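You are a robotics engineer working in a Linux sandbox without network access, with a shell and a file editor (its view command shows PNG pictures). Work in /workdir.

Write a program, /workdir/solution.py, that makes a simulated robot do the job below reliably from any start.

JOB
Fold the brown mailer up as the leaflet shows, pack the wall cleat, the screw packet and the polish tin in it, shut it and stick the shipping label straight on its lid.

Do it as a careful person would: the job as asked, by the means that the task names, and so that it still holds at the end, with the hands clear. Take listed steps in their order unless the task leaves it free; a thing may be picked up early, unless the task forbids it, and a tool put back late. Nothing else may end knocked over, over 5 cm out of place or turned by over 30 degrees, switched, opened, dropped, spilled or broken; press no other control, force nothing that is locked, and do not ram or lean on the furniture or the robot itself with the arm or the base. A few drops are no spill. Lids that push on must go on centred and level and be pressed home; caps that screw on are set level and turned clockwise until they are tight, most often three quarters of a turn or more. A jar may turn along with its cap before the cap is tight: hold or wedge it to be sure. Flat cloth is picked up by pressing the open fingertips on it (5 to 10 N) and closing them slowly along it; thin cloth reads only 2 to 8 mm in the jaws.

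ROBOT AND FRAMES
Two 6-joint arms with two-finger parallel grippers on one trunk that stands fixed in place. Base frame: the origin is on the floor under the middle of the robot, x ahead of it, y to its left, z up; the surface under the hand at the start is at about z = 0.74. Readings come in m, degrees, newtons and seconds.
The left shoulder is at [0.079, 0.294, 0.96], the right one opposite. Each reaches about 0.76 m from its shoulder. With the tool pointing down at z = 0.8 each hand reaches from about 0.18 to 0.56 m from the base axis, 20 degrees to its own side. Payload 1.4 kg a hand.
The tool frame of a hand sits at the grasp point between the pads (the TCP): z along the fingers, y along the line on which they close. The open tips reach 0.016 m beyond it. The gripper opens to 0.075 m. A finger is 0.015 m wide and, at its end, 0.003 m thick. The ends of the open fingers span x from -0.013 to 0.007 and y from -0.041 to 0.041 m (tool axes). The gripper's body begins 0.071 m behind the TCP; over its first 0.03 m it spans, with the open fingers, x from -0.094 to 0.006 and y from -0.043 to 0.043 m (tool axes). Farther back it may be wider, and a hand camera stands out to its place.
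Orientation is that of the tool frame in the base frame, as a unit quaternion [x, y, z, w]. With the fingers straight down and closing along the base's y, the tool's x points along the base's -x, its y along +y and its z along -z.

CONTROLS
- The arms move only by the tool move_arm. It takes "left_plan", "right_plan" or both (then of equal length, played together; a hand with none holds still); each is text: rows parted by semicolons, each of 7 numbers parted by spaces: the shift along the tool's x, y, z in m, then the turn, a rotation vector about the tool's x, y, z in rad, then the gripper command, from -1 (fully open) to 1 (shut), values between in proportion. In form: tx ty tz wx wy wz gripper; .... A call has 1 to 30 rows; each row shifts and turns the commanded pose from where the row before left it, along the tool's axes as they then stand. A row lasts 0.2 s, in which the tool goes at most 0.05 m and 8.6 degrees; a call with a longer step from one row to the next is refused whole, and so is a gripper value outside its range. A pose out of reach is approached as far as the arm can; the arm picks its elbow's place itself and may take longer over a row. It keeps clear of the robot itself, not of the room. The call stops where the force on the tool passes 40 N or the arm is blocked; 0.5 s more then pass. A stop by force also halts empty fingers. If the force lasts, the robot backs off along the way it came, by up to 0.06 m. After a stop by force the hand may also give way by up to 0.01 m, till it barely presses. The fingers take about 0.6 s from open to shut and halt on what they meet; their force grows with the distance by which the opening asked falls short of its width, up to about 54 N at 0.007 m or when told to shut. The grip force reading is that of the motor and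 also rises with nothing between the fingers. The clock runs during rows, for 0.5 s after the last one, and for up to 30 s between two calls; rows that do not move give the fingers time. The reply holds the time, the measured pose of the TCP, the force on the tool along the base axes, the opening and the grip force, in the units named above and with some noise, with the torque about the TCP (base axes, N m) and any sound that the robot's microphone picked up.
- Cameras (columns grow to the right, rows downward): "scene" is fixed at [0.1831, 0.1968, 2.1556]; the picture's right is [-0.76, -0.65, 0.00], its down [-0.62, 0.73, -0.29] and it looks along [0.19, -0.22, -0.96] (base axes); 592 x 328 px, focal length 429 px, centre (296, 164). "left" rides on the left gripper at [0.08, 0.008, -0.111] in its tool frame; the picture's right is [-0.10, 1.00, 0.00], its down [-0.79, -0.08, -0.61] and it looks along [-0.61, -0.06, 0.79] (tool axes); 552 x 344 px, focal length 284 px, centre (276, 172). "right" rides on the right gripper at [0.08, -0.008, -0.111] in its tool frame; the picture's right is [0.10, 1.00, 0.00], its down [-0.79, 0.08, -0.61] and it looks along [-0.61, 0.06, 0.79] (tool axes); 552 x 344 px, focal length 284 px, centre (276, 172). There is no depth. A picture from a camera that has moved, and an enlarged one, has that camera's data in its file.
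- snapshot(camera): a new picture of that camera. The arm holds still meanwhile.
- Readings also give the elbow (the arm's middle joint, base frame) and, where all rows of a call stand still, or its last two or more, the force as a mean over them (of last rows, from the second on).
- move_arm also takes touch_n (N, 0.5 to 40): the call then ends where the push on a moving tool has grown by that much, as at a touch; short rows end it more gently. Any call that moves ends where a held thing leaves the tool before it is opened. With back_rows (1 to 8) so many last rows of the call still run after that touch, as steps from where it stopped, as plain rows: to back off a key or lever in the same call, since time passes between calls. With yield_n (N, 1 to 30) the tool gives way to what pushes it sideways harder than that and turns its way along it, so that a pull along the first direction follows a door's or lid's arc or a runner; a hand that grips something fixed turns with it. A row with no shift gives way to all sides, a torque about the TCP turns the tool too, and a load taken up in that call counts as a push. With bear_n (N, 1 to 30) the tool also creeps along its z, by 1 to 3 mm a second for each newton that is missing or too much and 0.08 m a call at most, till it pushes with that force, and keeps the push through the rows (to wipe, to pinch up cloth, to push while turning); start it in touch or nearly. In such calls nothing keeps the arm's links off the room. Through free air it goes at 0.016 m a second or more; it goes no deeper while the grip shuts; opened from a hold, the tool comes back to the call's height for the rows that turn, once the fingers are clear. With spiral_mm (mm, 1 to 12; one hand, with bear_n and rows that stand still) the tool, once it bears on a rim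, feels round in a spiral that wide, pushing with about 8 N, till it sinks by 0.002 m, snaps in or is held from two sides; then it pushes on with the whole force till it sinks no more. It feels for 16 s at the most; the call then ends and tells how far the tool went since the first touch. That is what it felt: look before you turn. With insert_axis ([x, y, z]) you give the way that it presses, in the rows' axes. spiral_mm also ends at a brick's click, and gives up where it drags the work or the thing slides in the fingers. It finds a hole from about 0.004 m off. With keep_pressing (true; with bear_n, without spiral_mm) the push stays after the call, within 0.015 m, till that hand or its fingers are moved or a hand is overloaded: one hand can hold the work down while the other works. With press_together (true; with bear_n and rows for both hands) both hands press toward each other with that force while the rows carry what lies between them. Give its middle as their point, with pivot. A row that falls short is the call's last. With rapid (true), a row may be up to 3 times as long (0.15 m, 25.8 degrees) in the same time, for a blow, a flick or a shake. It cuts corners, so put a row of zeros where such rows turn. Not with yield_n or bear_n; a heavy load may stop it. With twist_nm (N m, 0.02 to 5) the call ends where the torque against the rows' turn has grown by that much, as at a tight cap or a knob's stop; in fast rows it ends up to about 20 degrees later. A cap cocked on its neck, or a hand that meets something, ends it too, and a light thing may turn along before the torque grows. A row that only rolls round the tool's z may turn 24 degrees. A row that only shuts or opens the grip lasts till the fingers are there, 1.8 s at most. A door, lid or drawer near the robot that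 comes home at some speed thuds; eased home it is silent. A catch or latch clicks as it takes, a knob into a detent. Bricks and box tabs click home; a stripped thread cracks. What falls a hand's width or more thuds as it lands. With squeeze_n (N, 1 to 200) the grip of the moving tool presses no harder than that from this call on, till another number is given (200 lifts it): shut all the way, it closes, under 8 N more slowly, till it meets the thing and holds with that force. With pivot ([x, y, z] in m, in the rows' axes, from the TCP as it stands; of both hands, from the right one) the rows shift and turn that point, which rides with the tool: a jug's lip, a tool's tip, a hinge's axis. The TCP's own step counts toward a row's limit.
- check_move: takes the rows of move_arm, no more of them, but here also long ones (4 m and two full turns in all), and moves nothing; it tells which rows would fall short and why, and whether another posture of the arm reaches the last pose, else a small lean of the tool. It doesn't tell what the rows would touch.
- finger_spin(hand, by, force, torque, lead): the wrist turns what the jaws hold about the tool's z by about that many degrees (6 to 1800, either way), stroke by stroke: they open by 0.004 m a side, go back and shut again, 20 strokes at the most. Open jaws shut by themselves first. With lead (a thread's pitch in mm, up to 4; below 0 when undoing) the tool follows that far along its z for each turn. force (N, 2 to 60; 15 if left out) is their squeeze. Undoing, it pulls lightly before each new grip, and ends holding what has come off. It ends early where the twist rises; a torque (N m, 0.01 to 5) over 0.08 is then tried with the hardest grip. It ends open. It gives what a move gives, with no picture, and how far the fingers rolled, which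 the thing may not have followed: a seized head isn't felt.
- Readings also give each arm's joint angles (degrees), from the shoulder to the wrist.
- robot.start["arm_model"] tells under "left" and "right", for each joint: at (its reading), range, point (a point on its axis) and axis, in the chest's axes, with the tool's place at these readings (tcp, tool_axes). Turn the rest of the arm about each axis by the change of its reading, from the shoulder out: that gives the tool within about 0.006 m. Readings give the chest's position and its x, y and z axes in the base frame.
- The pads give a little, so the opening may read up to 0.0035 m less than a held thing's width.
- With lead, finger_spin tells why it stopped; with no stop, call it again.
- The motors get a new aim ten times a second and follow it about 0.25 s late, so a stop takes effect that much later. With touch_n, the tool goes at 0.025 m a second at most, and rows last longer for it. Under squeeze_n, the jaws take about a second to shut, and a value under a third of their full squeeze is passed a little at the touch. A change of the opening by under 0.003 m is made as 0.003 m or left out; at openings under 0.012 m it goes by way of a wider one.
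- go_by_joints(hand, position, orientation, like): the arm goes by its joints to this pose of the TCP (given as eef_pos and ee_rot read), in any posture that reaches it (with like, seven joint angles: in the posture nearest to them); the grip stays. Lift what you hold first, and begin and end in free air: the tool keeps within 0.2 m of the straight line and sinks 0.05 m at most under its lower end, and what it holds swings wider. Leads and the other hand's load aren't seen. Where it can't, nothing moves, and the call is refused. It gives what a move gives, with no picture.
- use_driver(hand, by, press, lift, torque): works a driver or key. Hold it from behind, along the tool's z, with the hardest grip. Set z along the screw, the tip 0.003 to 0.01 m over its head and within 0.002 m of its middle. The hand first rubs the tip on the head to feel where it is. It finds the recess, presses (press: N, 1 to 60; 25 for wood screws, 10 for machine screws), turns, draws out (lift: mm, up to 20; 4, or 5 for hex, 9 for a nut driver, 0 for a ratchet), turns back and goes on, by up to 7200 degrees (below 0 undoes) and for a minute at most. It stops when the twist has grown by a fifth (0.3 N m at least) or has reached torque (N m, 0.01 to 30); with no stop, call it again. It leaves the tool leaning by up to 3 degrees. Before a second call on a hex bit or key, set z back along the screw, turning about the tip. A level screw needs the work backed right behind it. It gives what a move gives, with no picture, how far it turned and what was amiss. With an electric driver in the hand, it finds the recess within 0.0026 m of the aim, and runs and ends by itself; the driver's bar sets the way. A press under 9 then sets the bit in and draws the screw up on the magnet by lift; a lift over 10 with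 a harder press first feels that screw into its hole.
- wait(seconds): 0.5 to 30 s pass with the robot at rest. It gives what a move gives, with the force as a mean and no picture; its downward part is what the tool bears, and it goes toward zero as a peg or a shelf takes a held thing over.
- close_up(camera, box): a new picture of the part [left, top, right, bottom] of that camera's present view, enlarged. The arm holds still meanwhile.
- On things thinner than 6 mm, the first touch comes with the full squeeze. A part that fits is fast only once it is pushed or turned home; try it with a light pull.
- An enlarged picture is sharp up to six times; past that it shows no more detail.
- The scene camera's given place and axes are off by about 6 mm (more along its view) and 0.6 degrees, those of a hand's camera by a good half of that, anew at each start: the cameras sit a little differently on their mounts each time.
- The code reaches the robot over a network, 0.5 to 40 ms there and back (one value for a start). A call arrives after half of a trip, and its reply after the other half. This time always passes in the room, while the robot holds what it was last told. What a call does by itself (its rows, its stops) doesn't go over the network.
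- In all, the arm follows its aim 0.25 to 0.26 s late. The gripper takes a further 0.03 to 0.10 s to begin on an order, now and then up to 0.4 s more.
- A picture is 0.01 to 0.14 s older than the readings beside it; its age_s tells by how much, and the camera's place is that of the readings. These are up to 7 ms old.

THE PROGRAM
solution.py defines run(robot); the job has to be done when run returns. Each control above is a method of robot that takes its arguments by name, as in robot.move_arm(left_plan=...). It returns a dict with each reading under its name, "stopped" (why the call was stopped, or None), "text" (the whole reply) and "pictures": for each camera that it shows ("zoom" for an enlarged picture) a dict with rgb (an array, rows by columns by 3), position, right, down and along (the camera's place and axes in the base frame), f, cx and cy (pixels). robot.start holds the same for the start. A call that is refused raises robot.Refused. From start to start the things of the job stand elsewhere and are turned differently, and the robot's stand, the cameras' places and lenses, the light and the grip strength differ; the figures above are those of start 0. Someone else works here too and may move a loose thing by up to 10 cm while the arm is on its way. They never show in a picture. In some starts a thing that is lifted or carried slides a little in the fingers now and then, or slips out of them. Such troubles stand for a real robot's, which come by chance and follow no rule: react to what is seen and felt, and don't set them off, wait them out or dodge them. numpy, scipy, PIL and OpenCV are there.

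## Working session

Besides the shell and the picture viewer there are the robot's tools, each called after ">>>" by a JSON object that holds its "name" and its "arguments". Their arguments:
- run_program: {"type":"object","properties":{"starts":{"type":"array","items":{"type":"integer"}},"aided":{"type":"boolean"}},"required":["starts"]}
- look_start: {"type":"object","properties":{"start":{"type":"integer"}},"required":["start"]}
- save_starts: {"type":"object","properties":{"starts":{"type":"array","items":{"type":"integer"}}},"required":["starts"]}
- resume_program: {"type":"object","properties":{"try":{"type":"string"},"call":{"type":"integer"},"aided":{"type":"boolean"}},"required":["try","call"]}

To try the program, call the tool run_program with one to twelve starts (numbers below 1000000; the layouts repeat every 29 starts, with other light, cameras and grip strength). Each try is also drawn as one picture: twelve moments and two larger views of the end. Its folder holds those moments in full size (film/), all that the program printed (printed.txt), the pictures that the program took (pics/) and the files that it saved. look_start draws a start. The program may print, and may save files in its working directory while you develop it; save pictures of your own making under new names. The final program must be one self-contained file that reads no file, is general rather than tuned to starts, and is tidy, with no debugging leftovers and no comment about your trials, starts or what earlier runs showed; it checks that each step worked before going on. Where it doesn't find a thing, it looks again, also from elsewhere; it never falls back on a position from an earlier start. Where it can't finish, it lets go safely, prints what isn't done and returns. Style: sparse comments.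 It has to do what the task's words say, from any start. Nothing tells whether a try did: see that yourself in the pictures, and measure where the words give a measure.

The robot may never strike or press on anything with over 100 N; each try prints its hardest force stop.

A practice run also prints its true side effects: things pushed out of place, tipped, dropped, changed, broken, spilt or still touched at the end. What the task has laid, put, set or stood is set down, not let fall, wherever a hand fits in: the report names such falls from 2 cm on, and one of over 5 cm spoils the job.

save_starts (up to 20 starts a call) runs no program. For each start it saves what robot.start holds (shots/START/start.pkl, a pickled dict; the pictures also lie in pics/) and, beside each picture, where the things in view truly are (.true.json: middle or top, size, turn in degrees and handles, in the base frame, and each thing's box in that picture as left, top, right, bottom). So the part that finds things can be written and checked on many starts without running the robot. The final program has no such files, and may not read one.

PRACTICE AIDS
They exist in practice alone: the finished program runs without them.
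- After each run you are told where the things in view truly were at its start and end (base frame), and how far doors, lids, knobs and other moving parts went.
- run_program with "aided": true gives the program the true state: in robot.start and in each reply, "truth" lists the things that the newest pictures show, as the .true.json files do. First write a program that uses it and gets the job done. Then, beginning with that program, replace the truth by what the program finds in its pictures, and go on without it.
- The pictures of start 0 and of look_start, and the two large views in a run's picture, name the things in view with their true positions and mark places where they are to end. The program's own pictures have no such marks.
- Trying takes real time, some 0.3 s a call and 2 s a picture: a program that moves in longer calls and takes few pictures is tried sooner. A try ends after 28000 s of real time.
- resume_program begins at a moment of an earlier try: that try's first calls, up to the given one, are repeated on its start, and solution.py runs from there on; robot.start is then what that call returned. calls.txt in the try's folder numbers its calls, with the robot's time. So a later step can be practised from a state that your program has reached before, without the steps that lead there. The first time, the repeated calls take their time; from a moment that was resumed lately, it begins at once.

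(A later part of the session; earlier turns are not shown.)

```bash
cd /workdir; ls; wc -l src/*.py tools/*.py; cat src/a_geom.py src/b_arm.py
```

```text
pics
runs
shots
solution.py
src
start0
tools
v
  108 src/a_geom.py
   83 src/b_arm.py
  109 src/c_mailer.py
  174 src/d_vision.py
  106 src/e_rig.py
   84 src/f_calib.py
  341 src/g_fold.py
    7 src/x1.py
   32 src/x_base.py
   68 src/x_dev.py
   10 tools/build.py
   21 tools/cal1.py
   32 tools/cal2.py
   52 tools/fit0.py
   30 tools/kin.py
  111 tools/lib.py
   10 tools/log.py
   15 tools/mont.py
   15 tools/rect.py
 1408 total
"""Folds a roll-end mailer, packs it, shuts it and labels it with two arms."""
import cv2
import numpy as np
from scipy.ndimage import map_coordinates
from scipy.optimize import least_squares
from scipy.spatial.transform import Rotation

MM = 0.001
TABLE = 0.74
HANDS = ('left', 'right')
SIDE = {'left': 1, 'right': -1}
OTHER = {'left': 'right', 'right': 'left'}
EX, EY, EZ = np.eye(3)


class Trouble(Exception):
    """A step did not work."""


def vec(*values):
    return np.array(values, float)


def norm(v):
    return float(np.linalg.norm(v))


def unit(v):
    return np.asarray(v, float) / norm(v)


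def cosd(a):
    return np.cos(np.radians(a))


def sind(a):
    return np.sin(np.radians(a))


def wrap(degrees, period=360):
    return (degrees + period / 2) % period - period / 2


def rot(rotvec):
    return cv2.Rodrigues(np.asarray(rotvec, float))[0]


def rotvec(matrix):
    return Rotation.from_matrix(matrix).as_rotvec()


def turn(axis, degrees):
    return rot(unit(axis) * np.radians(degrees))


def pose(R=None, p=(0, 0, 0)):
    T = np.eye(4)
    T[:3, 3] = p
    if R is not None:
        T[:3, :3] = R
    return T


def inv(T):
    return pose(T[:3, :3].T, -T[:3, :3].T @ T[:3, 3])


def apply(T, points):
    return np.asarray(points, float) @ T[:3, :3].T + T[:3, 3]


def about(point, axis, degrees):
    R = turn(axis, degrees)
    return pose(R, point - R @ point)


def shifted(T, d):
    return pose(T[:3, :3], T[:3, 3] + d)


def nudge(x):
    return pose(rot(x[3:6]), x[:3])


def gap(A, B):
    """Shift and rotation vector that lead from pose A to pose B, in A's axes."""
    D = inv(A) @ B
    return np.r_[D[:3, 3], rotvec(D[:3, :3])]


def blend(A, B, t):
    R = A[:3, :3] @ rot(t * rotvec(A[:3, :3].T @ B[:3, :3]))
    return pose(R, A[:3, 3] + t * (B[:3, 3] - A[:3, 3]))


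def axes(z, x):
    z = unit(z)
    x = unit(np.asarray(x, float) - z * np.dot(x, z))
    return np.c_[x, np.cross(z, x), z]


def on_table(x, y, yaw):
    return pose(turn(EZ, yaw), (x, y, TABLE))


def heading(T):
    return float(np.degrees(np.arctan2(T[1, 0], T[0, 0])))


# ---------------------------------------------------------------- arms

TIP = vec(0, 0, 16) * MM
JAW = 0.075
MOVING = [0, 1, 3, 4, 5, 6]


def tool(R, at, point=TIP):
    """The hand's pose with axes R that puts its given point at a place."""
    return pose(R, np.asarray(at, float) - R @ point)


class Arm:
    """Closed-form kinematics of one arm, with the offsets of its joint readings."""

    def __init__(self, hand, start):
        model = start['arm_model'][hand]
        points = np.array(model['point'])[MOVING] + start['chest position']
        self.hand, self.side = hand, SIDE[hand]
        self.limits = np.radians(np.array(model['range'])[MOVING])
        self.base = vec(points[0, 0], points[0, 1], points[1, 2])
        self.offset = np.zeros(6)
        self.lift = 0.0
        self.mount = np.eye(4)

    SHOULDER, UPPER, FORE, WRIST = 0.02, 0.264, vec(0.245, 0.06), 0.074
    HAND = vec(0.044, 0, 0.1663)
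    STIFFNESS = vec(200, 250, 200, 16, 16, 9)

    def chain(self, q):
        """Tool pose and the places of shoulder, elbow, wrist pitch and wrist yaw."""
        R1 = rot(EZ * (-self.side * q[0]))
        shoulder = self.base + R1[:, 0] * self.SHOULDER
        elbow = shoulder + R1 @ vec(np.sin(q[1]), 0, np.cos(q[1])) * self.UPPER
        R3 = R1 @ rot(EY * (q[1] + q[2] - np.pi / 2))
        pitch = elbow + R3 @ vec(self.FORE[0], 0, self.FORE[1])
        R4 = R3 @ rot(EY * q[3])
        wrist = pitch + R4[:, 0] * self.WRIST
        R = R4 @ rot(EZ * (self.side * (q[4] - np.pi / 2))) @ rot(EX * (-self.side * q[5])) @ np.c_[-EZ, EY, EX]
        return pose(R, wrist + R @ self.HAND), (shoulder, elbow, pitch, wrist), R4

    def forward(self, q):
        return self.chain(q)[0]

    def inverse(self, T):
        """Joint angles for a pose, and how far inside their ranges they are (degrees)."""
        R = T[:3, :3]
        w = T[:3, 3] - R @ self.HAND - self.base
        yaw = np.arctan2(w[1], w[0])
        R = rot(-EZ * yaw) @ R
        pitch = np.pi / 2 + np.arctan2(-R[0, 2], -R[2, 2])
        swing = np.arcsin(np.clip(R[1, 2], -1, 1))
        rest = rot(-EZ * swing) @ rot(-EY * pitch) @ R
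        roll = np.arctan2(rest[2, 1], rest[1, 1])
        x = np.hypot(w[0], w[1]) - self.SHOULDER - self.WRIST * np.cos(pitch)
        z = w[2] + self.WRIST * np.sin(pitch)
        fore, reach = norm(self.FORE), np.hypot(x, z)
        c = (reach ** 2 - self.UPPER ** 2 - fore ** 2) / (2 * self.UPPER * fore)
        bend = np.arccos(np.clip(c, -1, 1))
        q1 = np.arctan2(x, z) - np.arctan2(fore * np.sin(bend), self.UPPER + fore * np.cos(bend))
        q2 = bend + np.arctan2(self.FORE[1], self.FORE[0])
        q = vec(-self.side * yaw, q1, q2, pitch - q1 - q2 + np.pi / 2,
                np.pi / 2 + self.side * swing, -self.side * roll)
        room = np.minimum(q - self.limits[:, 0], self.limits[:, 1] - q).min()
        return q, float(np.degrees(min(room, bend - 0.3 - max(c - 1, 0))))

    def to_true(self, T):
        return shifted(self.forward(self.inverse(T)[0] + self.offset), EZ * self.lift)

    def to_read(self, T):
        return self.forward(self.inverse(shifted(T, -EZ * self.lift))[0] - self.offset)

    def room(self, T):
        return self.inverse(T)[1]

    def pushing(self, T, force, point=TIP):
        """The pose to ask of the soft joints so that the hand, standing at T, pushes with a force."""
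        q = self.inverse(T)[0]
        here = apply(self.forward(q), point)
        torque = [(apply(self.forward(q + d), point) - here) @ force / 1e-5 for d in np.eye(6) * 1e-5]
        return self.forward(q + torque / self.STIFFNESS)
```

```bash
cd /workdir; cat src/c_mailer.py src/d_vision.py
```

```text
# ---------------------------------------------------------------- the mailer's shape

CARD = 3 * MM


def both_sides(half):
    return half + [(-x, y) for x, y in half[::-1]]


def blank_panels():
    """name: (parent, hinge point, hinge axis, outline). x runs to the right, y to the lid; mm."""
    panels = {
        'floor': (None, (0, 0), (1, 0), both_sides([(103.3, -65.6), (103.3, 65.6)])),
        'front': ('floor', (0, -65.6), (-1, 0), both_sides([(100.4, -134.3), (100.4, -65.6)])),
        'back': ('floor', (0, 65.6), (1, 0), both_sides([(100.4, 65.6), (100.4, 134.5)])),
        'lid': ('back', (0, 134.5), (1, 0), both_sides([(92.4, 134.5), (92.4, 262.4)])),
        'tuck': ('lid', (0, 262.4), (1, 0), both_sides(
            [(87.5, 262.4), (87.5, 303), (85.8, 311.5), (81, 318.8), (74, 323.7), (65.5, 325.4)])),
    }
    ear = [(100.4, 69), (157.5, 69), (161.5, 73), (161.5, 117), (137, 130.4), (100.4, 132.7)]
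    sided = {
        'outer': ('floor', 103.3, [(103.3, -66.8), (172.4, -66.8), (172.4, 66.8), (103.3, 66.8)]),
        'top': ('outer', 172.4, [(172.4, -62.6), (179.1, -62.4), (179.1, 62.4), (172.4, 62.6)]),
        'inner': ('top', 179.1, [(179.1, -62.4), (246.4, -60), (246.4, -48), (249.4, -46), (249.4, -24),
                                 (246.4, -22), (246.4, 22), (249.4, 24), (249.4, 46), (246.4, 48),
                                 (246.4, 60), (179.1, 62.4)]),
        'back ear': ('back', 100.4, ear),
        'front ear': ('front', 100.4, [(x, -y) for x, y in ear[::-1]]),
        'wing': ('lid', 92.4, [(92.4, 138), (103, 139.8), (112, 143.5), (121, 149.8), (130, 158.5), (138, 168.5),
                               (145, 179.5), (152, 191.5), (152, 234.8), (92.4, 255.5)]),
    }
    for name, (parent, x, outline) in sided.items():
        for hand in HANDS:
            s = -SIDE[hand]
            panels[f'{hand} {name}'] = (f'{hand} {parent}' if parent in sided else parent, (s * x, 0), (0, -s),
                                        [(s * u, v) for u, v in outline][::s])
    return {name: (parent, vec(*point, 1.5) * MM, vec(*axis, 0), np.array(outline, float) * MM)
            for name, (parent, point, axis, outline) in panels.items()}


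PANELS = blank_panels()
NAMES = list(PANELS)


def inside(outline, points):
    """Which of the 2-D points lie within a polygon."""
    a, b = outline, np.roll(outline, -1, 0)
    x, y = points[..., 0, None], points[..., 1, None]
    spans = (a[:, 1] > y) != (b[:, 1] > y)
    cross = a[:, 0] + (y - a[:, 1]) * (b[:, 0] - a[:, 0]) / (b[:, 1] - a[:, 1] + 1e-12)
    return (spans & (x < cross)).sum(-1) % 2 == 1


def rim_samples(step=4 * MM):
    """Points on the cut edges: panel index, place and outward normal in the flat blank."""
    index, places, normals = [], [], []
    for k, name in enumerate(NAMES):
        outline = PANELS[name][3]
        for a, b in zip(outline, np.roll(outline, -1, 0)):
            if norm(b - a) < 5 * MM:
                continue
            count, along = max(1, int(norm(b - a) / step)), unit(b - a)
            for t in (np.arange(count) + 0.5) / count:
                index.append(k)
                places.append(np.r_[a + t * (b - a), CARD / 2])
                normals.append((along[1], -along[0], 0))
    return np.array(index), np.array(places), np.array(normals)


RIM_PANEL, RIM, RIM_OUT = rim_samples()


class Mailer:
    """Where the mailer's floor lies and how far each panel is folded (degrees)."""

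    def __init__(self, place, angles=None):
        self.place = place
        self.angles = dict.fromkeys(NAMES, 0.0) | (angles or {})

    def folded(self, angles):
        return Mailer(self.place, self.angles | angles)

    def frames(self):
        frames = {}
        for name, (parent, point, axis, _) in PANELS.items():
            frames[name] = frames[parent] @ about(point, axis, self.angles[name]) if parent else self.place
        return frames

    def at(self, x, y, z=0.0, panel='floor'):
        frame = self.place if panel == 'floor' else self.frames()[panel]
        return apply(frame, vec(x, y, z) * MM)

    def way(self, x, y, z=0.0):
        return self.place[:3, :3] @ vec(x, y, z)

    def hidden(self, eye, points, frames, but=None):
        """Which points have card between them and the eye."""
        covered = np.zeros(len(points), bool)
        for k, name in enumerate(NAMES):
            back = inv(frames[name])
            e, p = apply(back, eye), apply(back, points)
            t = (CARD / 2 - e[2]) / (p[:, 2] - e[2] + 1e-12)
            before = (t > 0) & ((1 - t) * np.linalg.norm(p - e, axis=1) > 2 * MM)
            if but is not None:
                before &= but != k
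            covered[before] |= inside(PANELS[name][3], (e + t[:, None] * (p - e))[before, :2])
        return covered


# ---------------------------------------------------------------- seeing

class View:
    """A picture with its camera's pose T (columns: right, down, along)."""

    def __init__(self, picture, camera):
        self.camera, self.rgb = camera, picture['rgb']
        self.f, self.centre = picture['f'], vec(picture['cx'], picture['cy'])
        u, _, vt = np.linalg.svd(np.c_[picture['right'], picture['down'], picture['along']])
        self.given = pose(u @ vt, picture['position'])
        self.T = self.given
        self.size = vec(*self.rgb.shape[1::-1])
        smooth = cv2.GaussianBlur(self.rgb.astype(np.float32), (0, 0), 0.7)
        self.light = smooth.mean(2)
        self.warm = (smooth[..., 0] - smooth[..., 1]) / (self.light + 10)
        self.yellow = (smooth[..., 1] - smooth[..., 2]) / (self.light + 10)

    def project(self, points, T=None):
        d = apply(inv(self.T if T is None else T), points)
        return self.centre + self.f * d[..., :2] / np.maximum(d[..., 2:], 1e-3)

    def rays(self, pixels):
        d = (np.asarray(pixels, float) - self.centre) / self.f
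        return np.concatenate([d, np.ones(d.shape[:-1] + (1,))], -1) @ self.T[:3, :3].T

    def on_level(self, pixels, z):
        d = self.rays(pixels)
        return self.T[:3, 3] + d * ((z - self.T[2, 3]) / d[..., 2:])

    def sample(self, image, pixels, outside=np.nan):
        return map_coordinates(image, [pixels[..., 1] - 0.5, pixels[..., 0] - 0.5], order=1, cval=outside)


def grid(low, high, step, z):
    x, y = np.meshgrid(np.arange(low[0], high[0], step), np.arange(low[1], high[1], step))
    return np.stack([x, y, np.full_like(x, z)], -1)


def find_blank(view):
    """Best match of the flat blank's shape to the card-coloured part of the scene: pose and score."""
    step, low = 4 * MM, vec(-0.25, -0.85)
    pixels = view.project(grid(low, (1.15, 0.75), step, TABLE))
    warm, yellow = view.sample(view.warm, pixels, 0), view.sample(view.yellow, pixels, 0)
    green = warm < -0.08
    card = (warm > 0.1) & (warm < 0.45) & (yellow > 0.1)
    evidence = (card * 1.0 - green * 1.0).astype(np.float32)
    best = (-np.inf, None)
    for yaw in range(-180, 180, 3):
        shape = np.zeros((181, 181), np.uint8)
        for panel in PANELS.values():
            corners = panel[3] @ turn(EZ, yaw)[:2, :2].T / step + 90
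            cv2.fillPoly(shape, [np.round(corners * 16).astype(np.int32)], 1, shift=4)
        ring = cv2.dilate(shape, np.ones((9, 9), np.uint8)) - shape
        match = cv2.matchTemplate(evidence, shape.astype(np.float32) - ring, cv2.TM_CCORR)
        _, score, _, spot = cv2.minMaxLoc(match)
        score /= shape.sum() + ring.sum()
        if score > best[0]:
            best = (score, on_table(*(low + (vec(*spot) + 90) * step), yaw))
    return best[1], best[0]


def rim_in_view(view, mailer, T):
    """The edge points that stand out against the background, and their outward normals."""
    frames = mailer.frames()
    stack = np.array([frames[name] for name in NAMES])[RIM_PANEL]
    points = np.einsum('nij,nj->ni', stack[:, :3, :3], RIM) + stack[:, :3, 3]
    out, up = np.einsum('nij,nj->ni', stack[:, :3, :3], RIM_OUT), stack[:, :3, 2]
    sight = T[:3, 3] - points
    lean = -np.sign((sight * out).sum(1) * (sight * up).sum(1))
    return points + up * (lean * CARD / 2)[:, None], out, up, frames


def edge_offsets(view, pixels, normals, span):
    """Along each normal, how far off the step from card colour to another lies, and its height."""
    s = np.arange(-span - 2, span + 2.01, 0.5)
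    line = pixels[:, None] + s[:, None] * normals[:, None]
    warm = view.sample(view.warm, line)
    lit = view.sample(view.light, line, 0) > 0.4 * np.percentile(view.light, 75)
    drop = np.nan_to_num(warm[:, :-4] - warm[:, 4:]) * (lit[:, :-4] & lit[:, 4:] & (warm[:, :-4] < 0.5))
    k, rows = np.clip(drop.argmax(1), 2, drop.shape[1] - 3), np.arange(len(pixels))
    near = np.stack([drop[rows, k + j] for j in range(-2, 3)], 1).clip(0) ** 2
    return s[2:-2][k] + 0.5 * (near @ np.arange(-2, 3)) / (near.sum(1) + 1e-9), drop[rows, k]


def fit_flat(views, mailer, spans, sd=(0.01, 0.05)):
    """Fits one camera's pose to the blank's outline: pose, its information matrix, points that fit."""
    T = start = views[0].T
    prior = np.diag(np.repeat(sd, 3) ** -2.0)
    flat = ~np.any([inside(panel[3], (RIM + 5 * MM * RIM_OUT)[:, :2]) for panel in PANELS.values()], 0)
    for span in spans:
        points, out, up, _ = rim_in_view(views[0], mailer, T)
        found = []
        for view in views:
            pixels = view.project(points, T)
            along = view.project(points + np.cross(up, out) * MM, T) - pixels
            normals = along[:, ::-1] * (1, -1) / (np.linalg.norm(along, axis=1)[:, None] + 1e-9)
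            normals *= np.sign(((view.project(points + out * MM, T) - pixels) * normals).sum(1))[:, None]
            offset, height = edge_offsets(view, pixels, normals, span)
            ok = flat & (height > 0.1)
            found.append((view, points[ok], normals[ok], ((pixels * normals).sum(1) + offset)[ok]))

        def misfit(T):
            return np.concatenate([(v.project(p, T) * n).sum(1) - aim for v, p, n, aim in found])

        for _ in range(4):
            r = misfit(T)
            J = np.stack([(misfit(T @ nudge(d)) - r) / 1e-5 for d in np.eye(6) * 1e-5], 1)
            w = 1 / (1 + (r / (0.15 * span)) ** 2) / (0.3 * span) ** 2
            info = J.T @ (J * w[:, None])
            T = T @ nudge(-np.linalg.solve(info + prior, J.T @ (w * r) + prior @ gap(start, T)))
    return T, info, int((np.abs(r) < 1).sum())


def fingertips(view, hand_pose):
    """Pixels of the two open fingers' points, or None where they do not stand out."""
    spots = []
    for side in (-1, 1):
        point = vec(5, side * 38.3, 16) * MM
        pixel, behind = view.project(apply(hand_pose, [point, point - EZ * 5 * MM + EY * side * MM]))
        scale = view.f / 284
        patch = pixel + grid((-16 * scale,) * 2, (16 * scale,) * 2, 0.25 * scale, 0)[..., :2]
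        light = view.sample(view.light, patch, 255)
        dark, bright = np.percentile(light, 3), np.percentile(light, 60)
        if bright < 1.6 * dark + 8:
            return None
        count, labels, stats, _ = cv2.connectedComponentsWithStats((light < (dark + bright) / 2).astype(np.uint8))
        finger = patch[labels == 1 + stats[1:, cv2.CC_STAT_AREA].argmax()]
        depth = finger @ unit(pixel - behind)
        spots.append(finger[depth > depth.max() - 1.5 * scale].mean(0))
    return np.array(spots)



def rim_points(mailer):
    frames = mailer.frames()
    stack = np.array([frames[name] for name in NAMES])[RIM_PANEL]
    return np.einsum('nij,nj->ni', stack[:, :3, :3], RIM) + stack[:, :3, 3]


def refit(views, mailer, free=(), spans=(10, 6, 3, 2), sd=(0.01, 0.05, 15)):
    """Fits the mailer's place and the free panels' angles to its outline against the table."""
    spread = np.r_[sd[0], sd[0], sd[1], [sd[2]] * len(free)]

    def varied(x):
        return Mailer(mailer.place @ nudge(vec(x[0], x[1], 0, 0, 0, x[2])),
                      mailer.angles | {name: mailer.angles[name] + d for name, d in zip(free, x[3:])})

    x = np.zeros(len(spread))
    for span in spans:
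        guess, found = varied(x), []
        for view in views:
            points, out, up, frames = rim_in_view(view, guess, view.T)
            pixels = view.project(points)
            along = view.project(points + np.cross(up, out) * MM) - pixels
            normals = along[:, ::-1] * (1, -1) / (np.linalg.norm(along, axis=1)[:, None] + 1e-9)
            normals *= np.sign(((view.project(points + out * MM) - pixels) * normals).sum(1))[:, None]
            offset, height = edge_offsets(view, pixels, normals, span)
            eye = view.T[:3, 3]
            behind = view.on_level(pixels + normals * 4, TABLE - 5 * MM)
            ok = (height > 0.1) & ~guess.hidden(eye, behind, frames)
            found.append((view, ok, (points - rim_points(guess))[ok], normals[ok],
                          ((pixels * normals).sum(1) + offset)[ok]))

        def misfit(x):
            rim = rim_points(varied(x))
            return np.concatenate([(v.project(rim[ok] + d) * n).sum(1) - aim for v, ok, d, n, aim in found])

        for _ in range(3):
            r = misfit(x)
            J = np.stack([(misfit(x + d) - r) / 1e-3 for d in np.diag(spread) * 1e-3], 1)
            w = 1 / (1 + (r / (0.15 * span)) ** 2) / (0.3 * span) ** 2
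            x = x - spread * np.linalg.solve(J.T @ (J * w[:, None]) + np.eye(len(x)), J.T @ (w * r) + x / spread)
    return varied(x), int((np.abs(r) < 1).sum())
```

```bash
cd /workdir; cat src/e_rig.py src/f_calib.py src/x_dev.py src/x1.py tools/build.py tools/lib.py
```

```text
# ---------------------------------------------------------------- moving

DOWN = axes(-EZ, -EX)


def grip_for(width):
    return float(np.clip(1 - 2 * width / JAW, -1, 1))


class Rig:
    """The robot in calibrated coordinates."""

    def __init__(self, robot):
        self.robot, self.reply = robot, robot.start
        self.arm = {hand: Arm(hand, robot.start) for hand in HANDS}
        self.aim = {hand: self.read(hand) for hand in HANDS}
        self.grip = dict.fromkeys(HANDS, -1.0)
        self.scene = View(robot.start['pictures']['scene'], 'scene')
        for hand in HANDS:
            self.arm[hand].camera = inv(self.read(hand)) @ View(robot.start['pictures'][hand], hand).given

    def read(self, hand):
        return pose(Rotation.from_quat(self.reply[hand + '_ee_rot']).as_matrix(), self.reply[hand + '_eef_pos'])

    def where(self, hand):
        return self.arm[hand].to_true(self.read(hand))

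    def goal(self, hand):
        return self.arm[hand].to_true(self.aim[hand])

    def force(self, hand):
        return np.array(self.reply.get(hand + '_mean force', self.reply[hand + '_contact_force']))

    def width(self, hand):
        return self.reply[hand + '_grip_width']

    def move(self, paths, step=0.04, swing=7.5, rest=0, **options):
        """Plays lists of poses, or of (pose, jaw width), one list for each hand."""
        tracks = {hand: [] for hand in paths}
        last = {hand: self.goal(hand) for hand in paths}
        for k in range(max(map(len, paths.values()))):
            legs, count = {}, 1
            for hand, path in paths.items():
                target = path[min(k, len(path) - 1)]
                if isinstance(target, tuple):
                    target, self.grip[hand] = target[0], grip_for(target[1])
                d = gap(last[hand], target)
                count = max(count, int(np.ceil(max(norm(d[:3]) / step, np.degrees(norm(d[3:])) / swing) - 1e-3)))
                legs[hand] = target
            for hand, target in legs.items():
                tracks[hand] += [(self.arm[hand].to_read(blend(last[hand], target, (i + 1) / count)), self.grip[hand])
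                                 for i in range(count)]
                last[hand] = target
        for track in tracks.values():
            track += track[-1:] * rest
        self.play(tracks, **options)

    def play(self, tracks, **options):
        while any(tracks.values()):
            plans = {}
            for hand, track in tracks.items():
                rows = []
                for target, grip in track[:30]:
                    d = gap(self.aim[hand], target)
                    d *= min(1, 0.0495 / (norm(d[:3]) + 1e-9), 0.149 / (norm(d[3:]) + 1e-9))
                    rows.append(' '.join(f'{v:.6f}' for v in (*d, grip)))
                    self.aim[hand] = self.aim[hand] @ nudge(d)
                plans[hand + '_plan'] = ';'.join(rows)
                del track[:30]
            self.reply = self.robot.move_arm(**plans, **options)
            text = self.reply['text']
            if self.reply['stopped'] or 'out of reach' in text:
                for hand in tracks:
                    self.aim[hand] = self.read(hand)
                raise Trouble(self.reply['stopped'] or text[text.index('out of reach'):].split('\n')[0])

    def go(self, hand, *path, **options):
        self.move({hand: list(path)}, **options)

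    def pause(self, seconds):
        self.reply = self.robot.wait(seconds=seconds)

    def look(self, camera, box=None):
        if box is None:
            view = View(self.robot.snapshot(camera=camera)['pictures'][camera], camera)
        else:
            view = View(self.robot.close_up(camera=camera, box=[int(v) for v in box])['pictures']['zoom'], camera)
        if camera == 'scene':
            view.T = self.scene.T
        else:
            arm = self.arm[camera]
            view.read = view.given @ inv(arm.camera)
            view.hand = arm.to_true(view.read)
            view.T = view.hand @ arm.camera @ arm.mount
        return view

    def zoom(self, points, margin=0.02):
        """An enlarged picture of the scene camera that holds these points."""
        pixels = self.scene.project(points)
        pad = margin * self.scene.f / norm(np.mean(points, 0) - self.scene.T[:3, 3])
        size = self.scene.size
        half = size / 2 * np.clip(((np.ptp(pixels, axis=0) + 2 * pad) / size).max(), 1 / 6, 1)
        middle = np.clip((pixels.min(0) + pixels.max(0)) / 2, half, size - half)
        return self.look('scene', np.r_[middle - half, middle + half])


# ---------------------------------------------------------------- calibration

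def parked(hand):
    return tool(turn(EZ, SIDE[hand] * 5) @ DOWN, (0.27, SIDE[hand] * 0.32, 0.96))


def weigh(info, floor):
    """Whitening matrix for a pose measured with this information and some play."""
    covariance = np.linalg.inv(info + np.eye(6) * 1e-3) + np.diag(np.square(floor))
    return np.linalg.cholesky(np.linalg.inv(covariance)).T


def survey(rig):
    """Finds the blank; returns it with the scene camera's pose relative to it."""
    view = rig.look('scene')
    place, score = find_blank(view)
    if score < 0.4:
        raise Trouble('the flat mailer is not to be seen')
    mailer = Mailer(place)
    close = rig.zoom(apply(place, RIM))
    close.T = view.T = fit_flat([view], mailer, (5, 3, 2))[0]
    T, info, _ = fit_flat([close], mailer, (6, 3, 2, 2))
    return mailer, inv(place) @ T, info


def sight_poses(hand, centre):
    s = SIDE[hand]
    for x, y, z, yaw, out, lean in ((0.00, 0.12, 0.15, 0, 0, 0), (0.00, 0.13, 0.07, -60, 0, -20),
                                    (0.06, 0.04, 0.10, -90, 25, 0), (-0.03, 0.02, 0.08, -40, 10, 25),
                                    (0.04, -0.03, 0.12, -45, 40, 0), (0.12, 0.10, 0.08, -10, 30, -20),
                                    (0.02, 0.10, 0.09, 35, 10, 0), (0.00, 0.06, 0.17, -20, 15, 10)):
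        R = turn(EZ, s * yaw) @ turn(EY, -out) @ turn(EX, s * lean) @ DOWN
        yield tool(R, (centre[0] + x, centre[1] + s * y, TABLE + z))


def calibrate(rig):
    """Fits joint offsets and camera mounts to pictures of the flat blank."""
    rig.move({hand: [(parked(hand), JAW)] for hand in HANDS})
    mailer, scene, scene_info = survey(rig)
    centre = np.clip(mailer.at(0, 60)[:2] - (0.05, 0), (0.33, -0.06), (0.38, 0.06))
    shots, tips = [], {hand: [] for hand in HANDS}
    for hand in HANDS:
        arm = rig.arm[hand]
        for target in sight_poses(hand, centre):
            if arm.room(target) < 4:
                continue
            rig.go(hand, target, rest=2)
            view = rig.look(hand)
            T, info, count = fit_flat([view], mailer, (30, 20, 12, 6, 3, 2))
            spots = fingertips(view, view.hand)
            if spots is not None:
                tips[hand].append((spots - view.centre) / view.f)
            if count > 50:
                shots.append((arm, arm.inverse(view.read)[0], inv(mailer.place) @ T,
                              weigh(info, [1.2 * MM] * 3 + [0.005] * 3)))
        rig.go(hand, parked(hand))
    scene_weight = weigh(scene_info, [0.2 * MM] * 3 + [0.0002] * 3)
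    spread = np.r_[np.tile([0.03] * 6 + [0.003] * 3 + [0.005] * 3 + [0.002], 2), [0.006] * 3 + [0.008] * 3, [0.05] * 3]

    def take(x):
        for hand, part in zip(HANDS, (x[:13], x[13:26])):
            arm = rig.arm[hand]
            arm.offset, arm.mount, arm.lift = part[:6].copy(), nudge(part[6:12]), part[12]
        rig.scene.T = rig.scene.given @ nudge(x[26:32])
        return mailer.place @ nudge(vec(x[32], x[33], 0, 0, 0, x[34]))

    def misfit(x):
        place = take(x)
        r = [x / spread, scene_weight @ gap(place @ scene, rig.scene.T)]
        for arm, q, seen, weight in shots:
            camera = shifted(arm.forward(q + arm.offset), EZ * arm.lift) @ arm.camera @ arm.mount
            r.append(weight @ gap(place @ seen, camera))
        for hand in HANDS:
            arm = rig.arm[hand]
            d = apply(inv(arm.camera @ arm.mount), vec((5.5, -38.3, 15.5), (5.5, 38.3, 15.5)) * MM)
            r.append(((d[:, :2] / d[:, 2:] - np.median(tips[hand], 0)) / 0.001).ravel())
        return np.concatenate(r)

    fit = least_squares(misfit, np.zeros(35), x_scale=spread, loss='soft_l1', f_scale=2)
    mailer.place = take(fit.x)
    print('calib', len(shots), np.sqrt(np.mean(fit.fun ** 2)), np.degrees(fit.x[:6]), np.degrees(fit.x[13:19]), fit.x[6:9] * 1000, fit.x[19:22] * 1000, fit.x[[12, 25]] * 1000, mailer.place[:3, 3] * 1000, heading(mailer.place), [np.std(tips[h], 0).max() * 284 for h in HANDS])
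    return mailer


# ---- dev harness
import pickle, base64, traceback
np.set_printoptions(precision=1, suppress=True, linewidth=200)
class Counter:
    def __init__(s, robot, n=0): s._r = robot; s.n = n; s.start = robot.start; s.Refused = robot.Refused; s.truth = {}; s.views = []
    def __getattr__(s, name):
        f = getattr(s._r, name)
        def g(**kw):
            s.n += 1
            r = f(**kw)
            for t in r.get('truth', []) or []:
                s.truth[t['name']] = t; t['call'] = s.n
            for l in r['text'].split('\n'):
                if any(w in l for w in ('sound', 'click', 'thud', 'heard', 'crack')): print('  [%d] %s' % (s.n, l))
            return r
        return g
def save(name, rig, **more):
    r = rig.robot
    st = dict(aim=rig.aim, grip=rig.grip, reply={k: v for k, v in rig.reply.items() if k not in ('pictures', 'arm_model')}, arm={h: vars(a) for h, a in rig.arm.items()},
              scene={k: v for k, v in vars(rig.scene).items() if k in ('camera', 'f', 'centre', 'given', 'T', 'size')})
    st['extra'] = {k: v for k, v in vars(rig).items() if k not in ('robot', 'aim', 'grip', 'reply', 'arm', 'scene')}
    more = {k: (('M', vars(v)) if isinstance(v, Mailer) else v) for k, v in more.items()}
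    pickle.dump((r.n, st, more), open('ck_%s.pkl' % name, 'wb'))
    print('CK', name, r.n, 't', rig.reply['time_s'])
def restore(robot):
    n, st, more = pickle.loads(base64.b64decode(STATE))
    rig = mk(Rig, dict(aim=st['aim'], grip=st['grip'], reply=st['reply'], arm={h: mk(Arm, a) for h, a in st['arm'].items()}, scene=mk(View, st['scene']), **st['extra']))
    more = {k: (mk(Mailer, v[1]) if isinstance(v, tuple) and isinstance(v[0], str) and v[0] == 'M' else v) for k, v in more.items()}
    rig.robot = Counter(robot, n) if robot else None
    return rig, more
def mk(c, d):
    o = c.__new__(c); vars(o).update(d); return o
SHORT = lambda n: n.replace('brown mailer ', '').replace('left ', 'L').replace('right ', 'R').replace(' wall', '').replace('wall ', '').replace('lid wing', 'wing').replace(' flap', '')
def tell(rig, tag='', cams=('scene',), pts=None):
    r = rig.robot; n0 = r.n
    for c in cams:
        if c == 'scene' and pts is not None: rig.zoom(pts)
        else: rig.look(c)
    T = {k: t for k, t in r.truth.items() if t['call'] > n0}
    m = T.get('brown mailer')
    print('[%d] %s' % (r.n, tag), m and (m['centre'], m['yaw'], m['tilt']), ' '.join('%s=%.0f' % (SHORT(k), t['now']) for k, t in sorted(T.items()) if 'now' in t and abs(t['now']) > 0.7))
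def tipat(rig, m, h, point=TIP):
    return apply(inv(m.place), apply(rig.where(h), point)) * 1000
def relook(rig, m, free=()):
    v = rig.zoom(rim_points(m))
    m2, n = refit([v], m, free, spans=(20, 12, 6, 3, 2))
    t = rig.robot.truth.get('brown mailer')
    print('  refit', m2.place[:2, 3] * 1000, round(heading(m2.place), 1), n, {k: round(m2.angles[k]) for k in free}, t and (t['centre'], t['yaw']))
    return m2
SHOW = None
def dbg(tag, side, cam=None):
    if SHOW is not None and tag.split()[0] not in SHOW: return
    rig, h = side.rig, side.hand
    p = tipat(rig, side.mailer, h) * (side.s, 1, 1)
    print(tag, h[0], p, rig.force(h), 'w%.1f' % (rig.width(h) * 1000), end=' ')
    tell(rig, '', cams=(cam or h,))
LOG=[]
_play=Rig.play
def _logged(self,tracks,**o):
    try: _play(self,tracks,**o)
    finally:
        LOG.append((self.robot.n,{h:self.aim[h].copy() for h in HANDS},{k:v for k,v in self.reply.items() if k not in('pictures','arm_model','truth')},o))
        pickle.dump(LOG,open('log.pkl','wb'))
Rig.play=_logged
def pitch(s):
    z=s.mailer.place[:3,:3].T@s.rig.where(s.hand)[:3,2]
    return np.degrees(np.arctan2(z[1],-z[2]))
def run(robot):
    rig,st=restore(robot); m=st['m']
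    shut_lid(rig,m)
    m=relook(rig,m.folded({'lid':88,'tuck':90}),['lid'])
    rig.pause(20)
    tell(rig,'',pts=rim_points(m))
    save('shut',rig,m=m)
import sys,glob,base64,os
os.chdir('/workdir')
src=''.join(open(f).read() for f in sorted(glob.glob('src/[a-w]_*.py')))+open('src/x_dev.py').read()
if len(sys.argv)>2:
    b=open(sys.argv[2],'rb').read(); src+='STATE=%r\n'%base64.b64encode(b).decode()
    import pickletools
    for op,arg,_ in pickletools.genops(b):
        if op.name.startswith('BININT'): print('resume call',arg); break
src+=open(sys.argv[1]).read()
compile(src,'solution.py','exec'); open('solution.py','w').write(src)
import glob,pickle,json,sys,os
sys.path.insert(0,'/workdir/tools')
for _f in sorted(glob.glob('/workdir/src/[a-w]_*.py'))+['/workdir/src/x_dev.py']:
    exec(compile(open(_f).read(),_f,'exec'))
from mont import mont
def shot(n): return pickle.load(open('/workdir/shots/%d/start.pkl'%n,'rb'))
def truth(n): return {t['name']:t for t in json.load(open(sorted(glob.glob('/workdir/shots/%d/pics/*scene*.true.json'%n))[0]))['things']}
def loadck(f):
    global STATE
    STATE=base64.b64encode(open(f,'rb').read()); return restore(None)
def loadpic(f):
    j=json.load(open(f.replace('.png','.json'))); j['rgb']=cv2.imread(f)[...,::-1].copy(); return j

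# ---- offline collision model
def _seg(a,b,n): return np.linspace(np.array(a,float),np.array(b,float),n)
def _finger():
    P=[]
    for z in list(np.arange(16,-20,-4.0))+list(np.arange(-20,-65,-7.0)):
        xm=np.interp(-z,[-16,-8,0,12,24,35,42,49,54,64],[-6,-12,-22,-34,-46,-58,-68,-82,-94,-94]); t=np.interp(-z,[-16,55],[2.5,20])
        for x in np.linspace(xm,6,max(2,int((6-xm)/10)+1)):
            P+= [(x,0,z),(x,t,z)]
    return np.array(P)
FING=_finger()
BODY=np.array([(x,y,z) for x in np.linspace(-94,6,8) for y in np.linspace(-45,45,7) for z in (-64,-80,-95)]
  +[(-44+30*cosd(a),30*sind(a),z) for a in range(0,360,30) for z in (-105,-125,-145)]
  +[(80+a,b,-111+c) for a in (-15,15) for b in (-21,0,21) for c in (-15,15)]+[(x,y,-111) for x in range(-10,80,12) for y in (-6,6)],float)
def hand_pts(T,w,fingers=True):
    F=[FING*(1,s,1)+(0,s*w*500,0) for s in (-1,1)]
    if fingers=='only': return apply(T,np.vstack(F)*MM)
    if not fingers: F=[f[f[:,2]<-20] for f in F]
    return apply(T,np.vstack(F+[BODY])*MM)
def arm_balls(arm,T):
    q,_=arm.inverse(arm.to_read(T)); _,(s,e,p,w),R4=arm.chain(q)
    C=np.vstack([_seg(e,p,7),_seg(p,w,3),w+R4[:,2]*0.04,w-R4[:,2]*0.03]); return C,np.r_[[0.035]*7,[0.036]*3,0.033,0.033]
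def poly_dist(o,p):
    a,b=o,np.roll(o,-1,0); d=b-a
    t=np.clip(((p[:,None]-a)*d).sum(-1)/(d*d).sum(-1),0,1)
    return np.linalg.norm(p[:,None]-a-t[...,None]*d,axis=-1).min(1)*~inside(o,p)
def panel_gaps(m,P,r=0,names=None):
    fr=m.frames(); out={}
    for n in names or NAMES:
        q=apply(inv(fr[n]),P); out[n]=float((np.hypot(poly_dist(PANELS[n][3],q[:,:2]),q[:,2]-CARD/2)-CARD/2-r).min())*1000
    return out
def body_gap(P,r=0): return float((np.maximum(P[:,0]-0.162,P[:,2]-0.862)-r).min())*1000
def report(arm,T,w,m=None,skip=(),fingers=True):
    H=hand_pts(T,w,fingers); C,r=arm_balls(arm,T)
    o=dict(room=arm.room(arm.to_read(T)),table=min((hand_pts(T,w,False)[:,2]-TABLE).min(),(C[:,2]-r-TABLE).min())*1000,body=min(body_gap(H),body_gap(C[5:],r[5:])))
    if m is not None:
        names=[n for n in NAMES if n not in skip]
        g=panel_gaps(m,H,names=names); g2=panel_gaps(m,C,r,names=names); g={k:min(g[k],g2[k]) for k in g}
        k=min(g,key=g.get); o[k]=g[k]
    return o
def fmt(o): return ' '.join('%s=%.0f'%kv for kv in o.items())
def arms_gap(arms,Ts,ws):
    S=[]
    for h in HANDS:
        H=hand_pts(Ts[h],ws[h]); C,r=arm_balls(arms[h],Ts[h]); S.append((np.vstack([H,C]),np.r_[np.zeros(len(H)),r]))
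    from scipy.spatial.distance import cdist
    return float((cdist(S[0][0],S[1][0])-S[0][1][:,None]-S[1][1]).min())*1000
def draw(m,hands,eye,at,arms=None,f=700,size=(460,360),label=''):
    """hands: list of (hand,T,w); eye, at in mailer mm"""
    eye,at=m.at(*eye),m.at(*at); z=unit(at-eye); x=unit(np.cross(z,EZ if abs(z[2])<0.99 else m.way(0,1))); C=inv(pose(np.c_[x,np.cross(z,x),z],eye))
    im=np.full((size[1],size[0],3),(90,120,80),np.uint8); zb=np.full(im.shape[:2],0.0)
    U,V=np.meshgrid((np.arange(size[0])-size[0]/2)/f,(np.arange(size[1])-size[1]/2)/f)
    def face(P,col):
        q=apply(C,P); n=np.cross(q[1]-q[0],q[2]-q[0])
        for k in range(3,len(q)):
            if norm(n)<1e-9: n=np.cross(q[1]-q[0],q[k]-q[0])
        if norm(n)<1e-12 or q[:,2].min()<0.02: return
        n=unit(n); px=np.round((q[:,:2]/q[:,2:]*f+np.array(size)/2)*16).astype(np.int32)
        mk=np.zeros(im.shape[:2],np.uint8); cv2.fillPoly(mk,[px],1,shift=4); cv2.polylines(mk,[px],True,2,shift=4)
        iz=(n[0]*U+n[1]*V+n[2])/(n@q[0]+1e-12); iz=np.clip(iz,1/q[:,2].max(),1/q[:,2].min()); ok=(mk>0)&(iz>zb-1e-4); zb[ok]=iz[ok]
        im[ok]=np.array(col)*(0.6+0.4*abs(n@unit((0.3,-0.5,-0.8)))); im[ok&(mk==2)]=np.array(col)*0.45
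    def prism(T,A,B,col):
        A,B=apply(T,np.array(A,float)),apply(T,np.array(B,float)); face(A,col); face(B,col)
        for i in range(len(A)): face(np.array([A[i-1],A[i],B[i]]),col); face(np.array([A[i-1],B[i],B[i-1]]),col)
    def box(T,lo,hi,col): prism(T,*[[vec(x,y,z)*MM for x,y in ((lo[0],lo[1]),(hi[0],lo[1]),(hi[0],hi[1]),(lo[0],hi[1]))] for z in (lo[2],hi[2])],col)
    for n,T in m.frames().items():
        o=PANELS[n][3]
        for zz,col in ((0,(110,150,200)),(CARD,(130,190,235))): face(apply(T,np.c_[o,np.full(len(o),zz)]),col)
    for h,T,w in hands:
        col=(200,120,120) if h=='left' else (120,120,210)
        ol=[(6,16),(-6,16),(-22,0),(-58,-35),(-94,-54),(-94,-64),(6,-64)]
        for s in (-1,1): prism(T,[vec(x,s*w*500,z)*MM for x,z in ol],[vec(x,s*(w*500+2.5+(16-z)*17.5/71),z)*MM for x,z in ol],col)
        box(T,(-94,-45,-95),(6,45,-64),col); box(T,(-70,-26,-190),(-18,26,-95),col); box(T,(66,-14,-125),(94,14,-97),(60,60,60)); box(T,(-18,-4,-115),(66,4,-107),(60,60,60))
    cv2.putText(im,label,(3,size[1]-5),cv2.FONT_HERSHEY_SIMPLEX,0.4,(255,255,255),1)
    return im
ARMS={h:Arm(h,shot(16)) for h in HANDS}

class Dry(Rig):
    """offline rig: prints least room and gaps per call"""
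    def __init__(s,m=None,skip=(),quiet=False):
        s.arm={h:Arm(h,shot(16)) for h in HANDS}; s.aim={h:parked(h) for h in HANDS}; s.grip=dict.fromkeys(HANDS,-1.0); s.m=m; s.skip=skip; s.n=0; s.worst={}; s.quiet=quiet; s.shots=[]
    def read(s,h): return s.aim[h]
    def force(s,h): return vec(0,0,18)
    def width(s,h): return (1-s.grip[h])/2*JAW
    def play(s,tracks,**o):
        W={}
        for k in range(max(map(len,tracks.values()))):
            ws={h:s.width(h) for h in HANDS}
            for h,t in tracks.items():
                s.aim[h]=t[k][0]; ws[h]=(1-t[k][1])/2*JAW
            r={}
            for h in tracks:
                r.update({h[0]+':'+a:b for a,b in report(s.arm[h],s.aim[h],ws[h],s.m,s.skip,fingers=False).items()})
            r['arms']=arms_gap(s.arm,s.aim,ws)
            for a,b in r.items(): W[a]=min(W.get(a,1e9),b); s.worst[a]=min(s.worst.get(a,1e9),b)
        s.n+=1; s.shots.append([(h,s.aim[h].copy(),s.width(h)) for h in HANDS])
        bad={a:b for a,b in W.items() if b<(8 if 'room' in a else 20)}
        if bad and not s.quiet: print(' ',s.n,fmt(bad))
def dbg(*a,**k): pass
```

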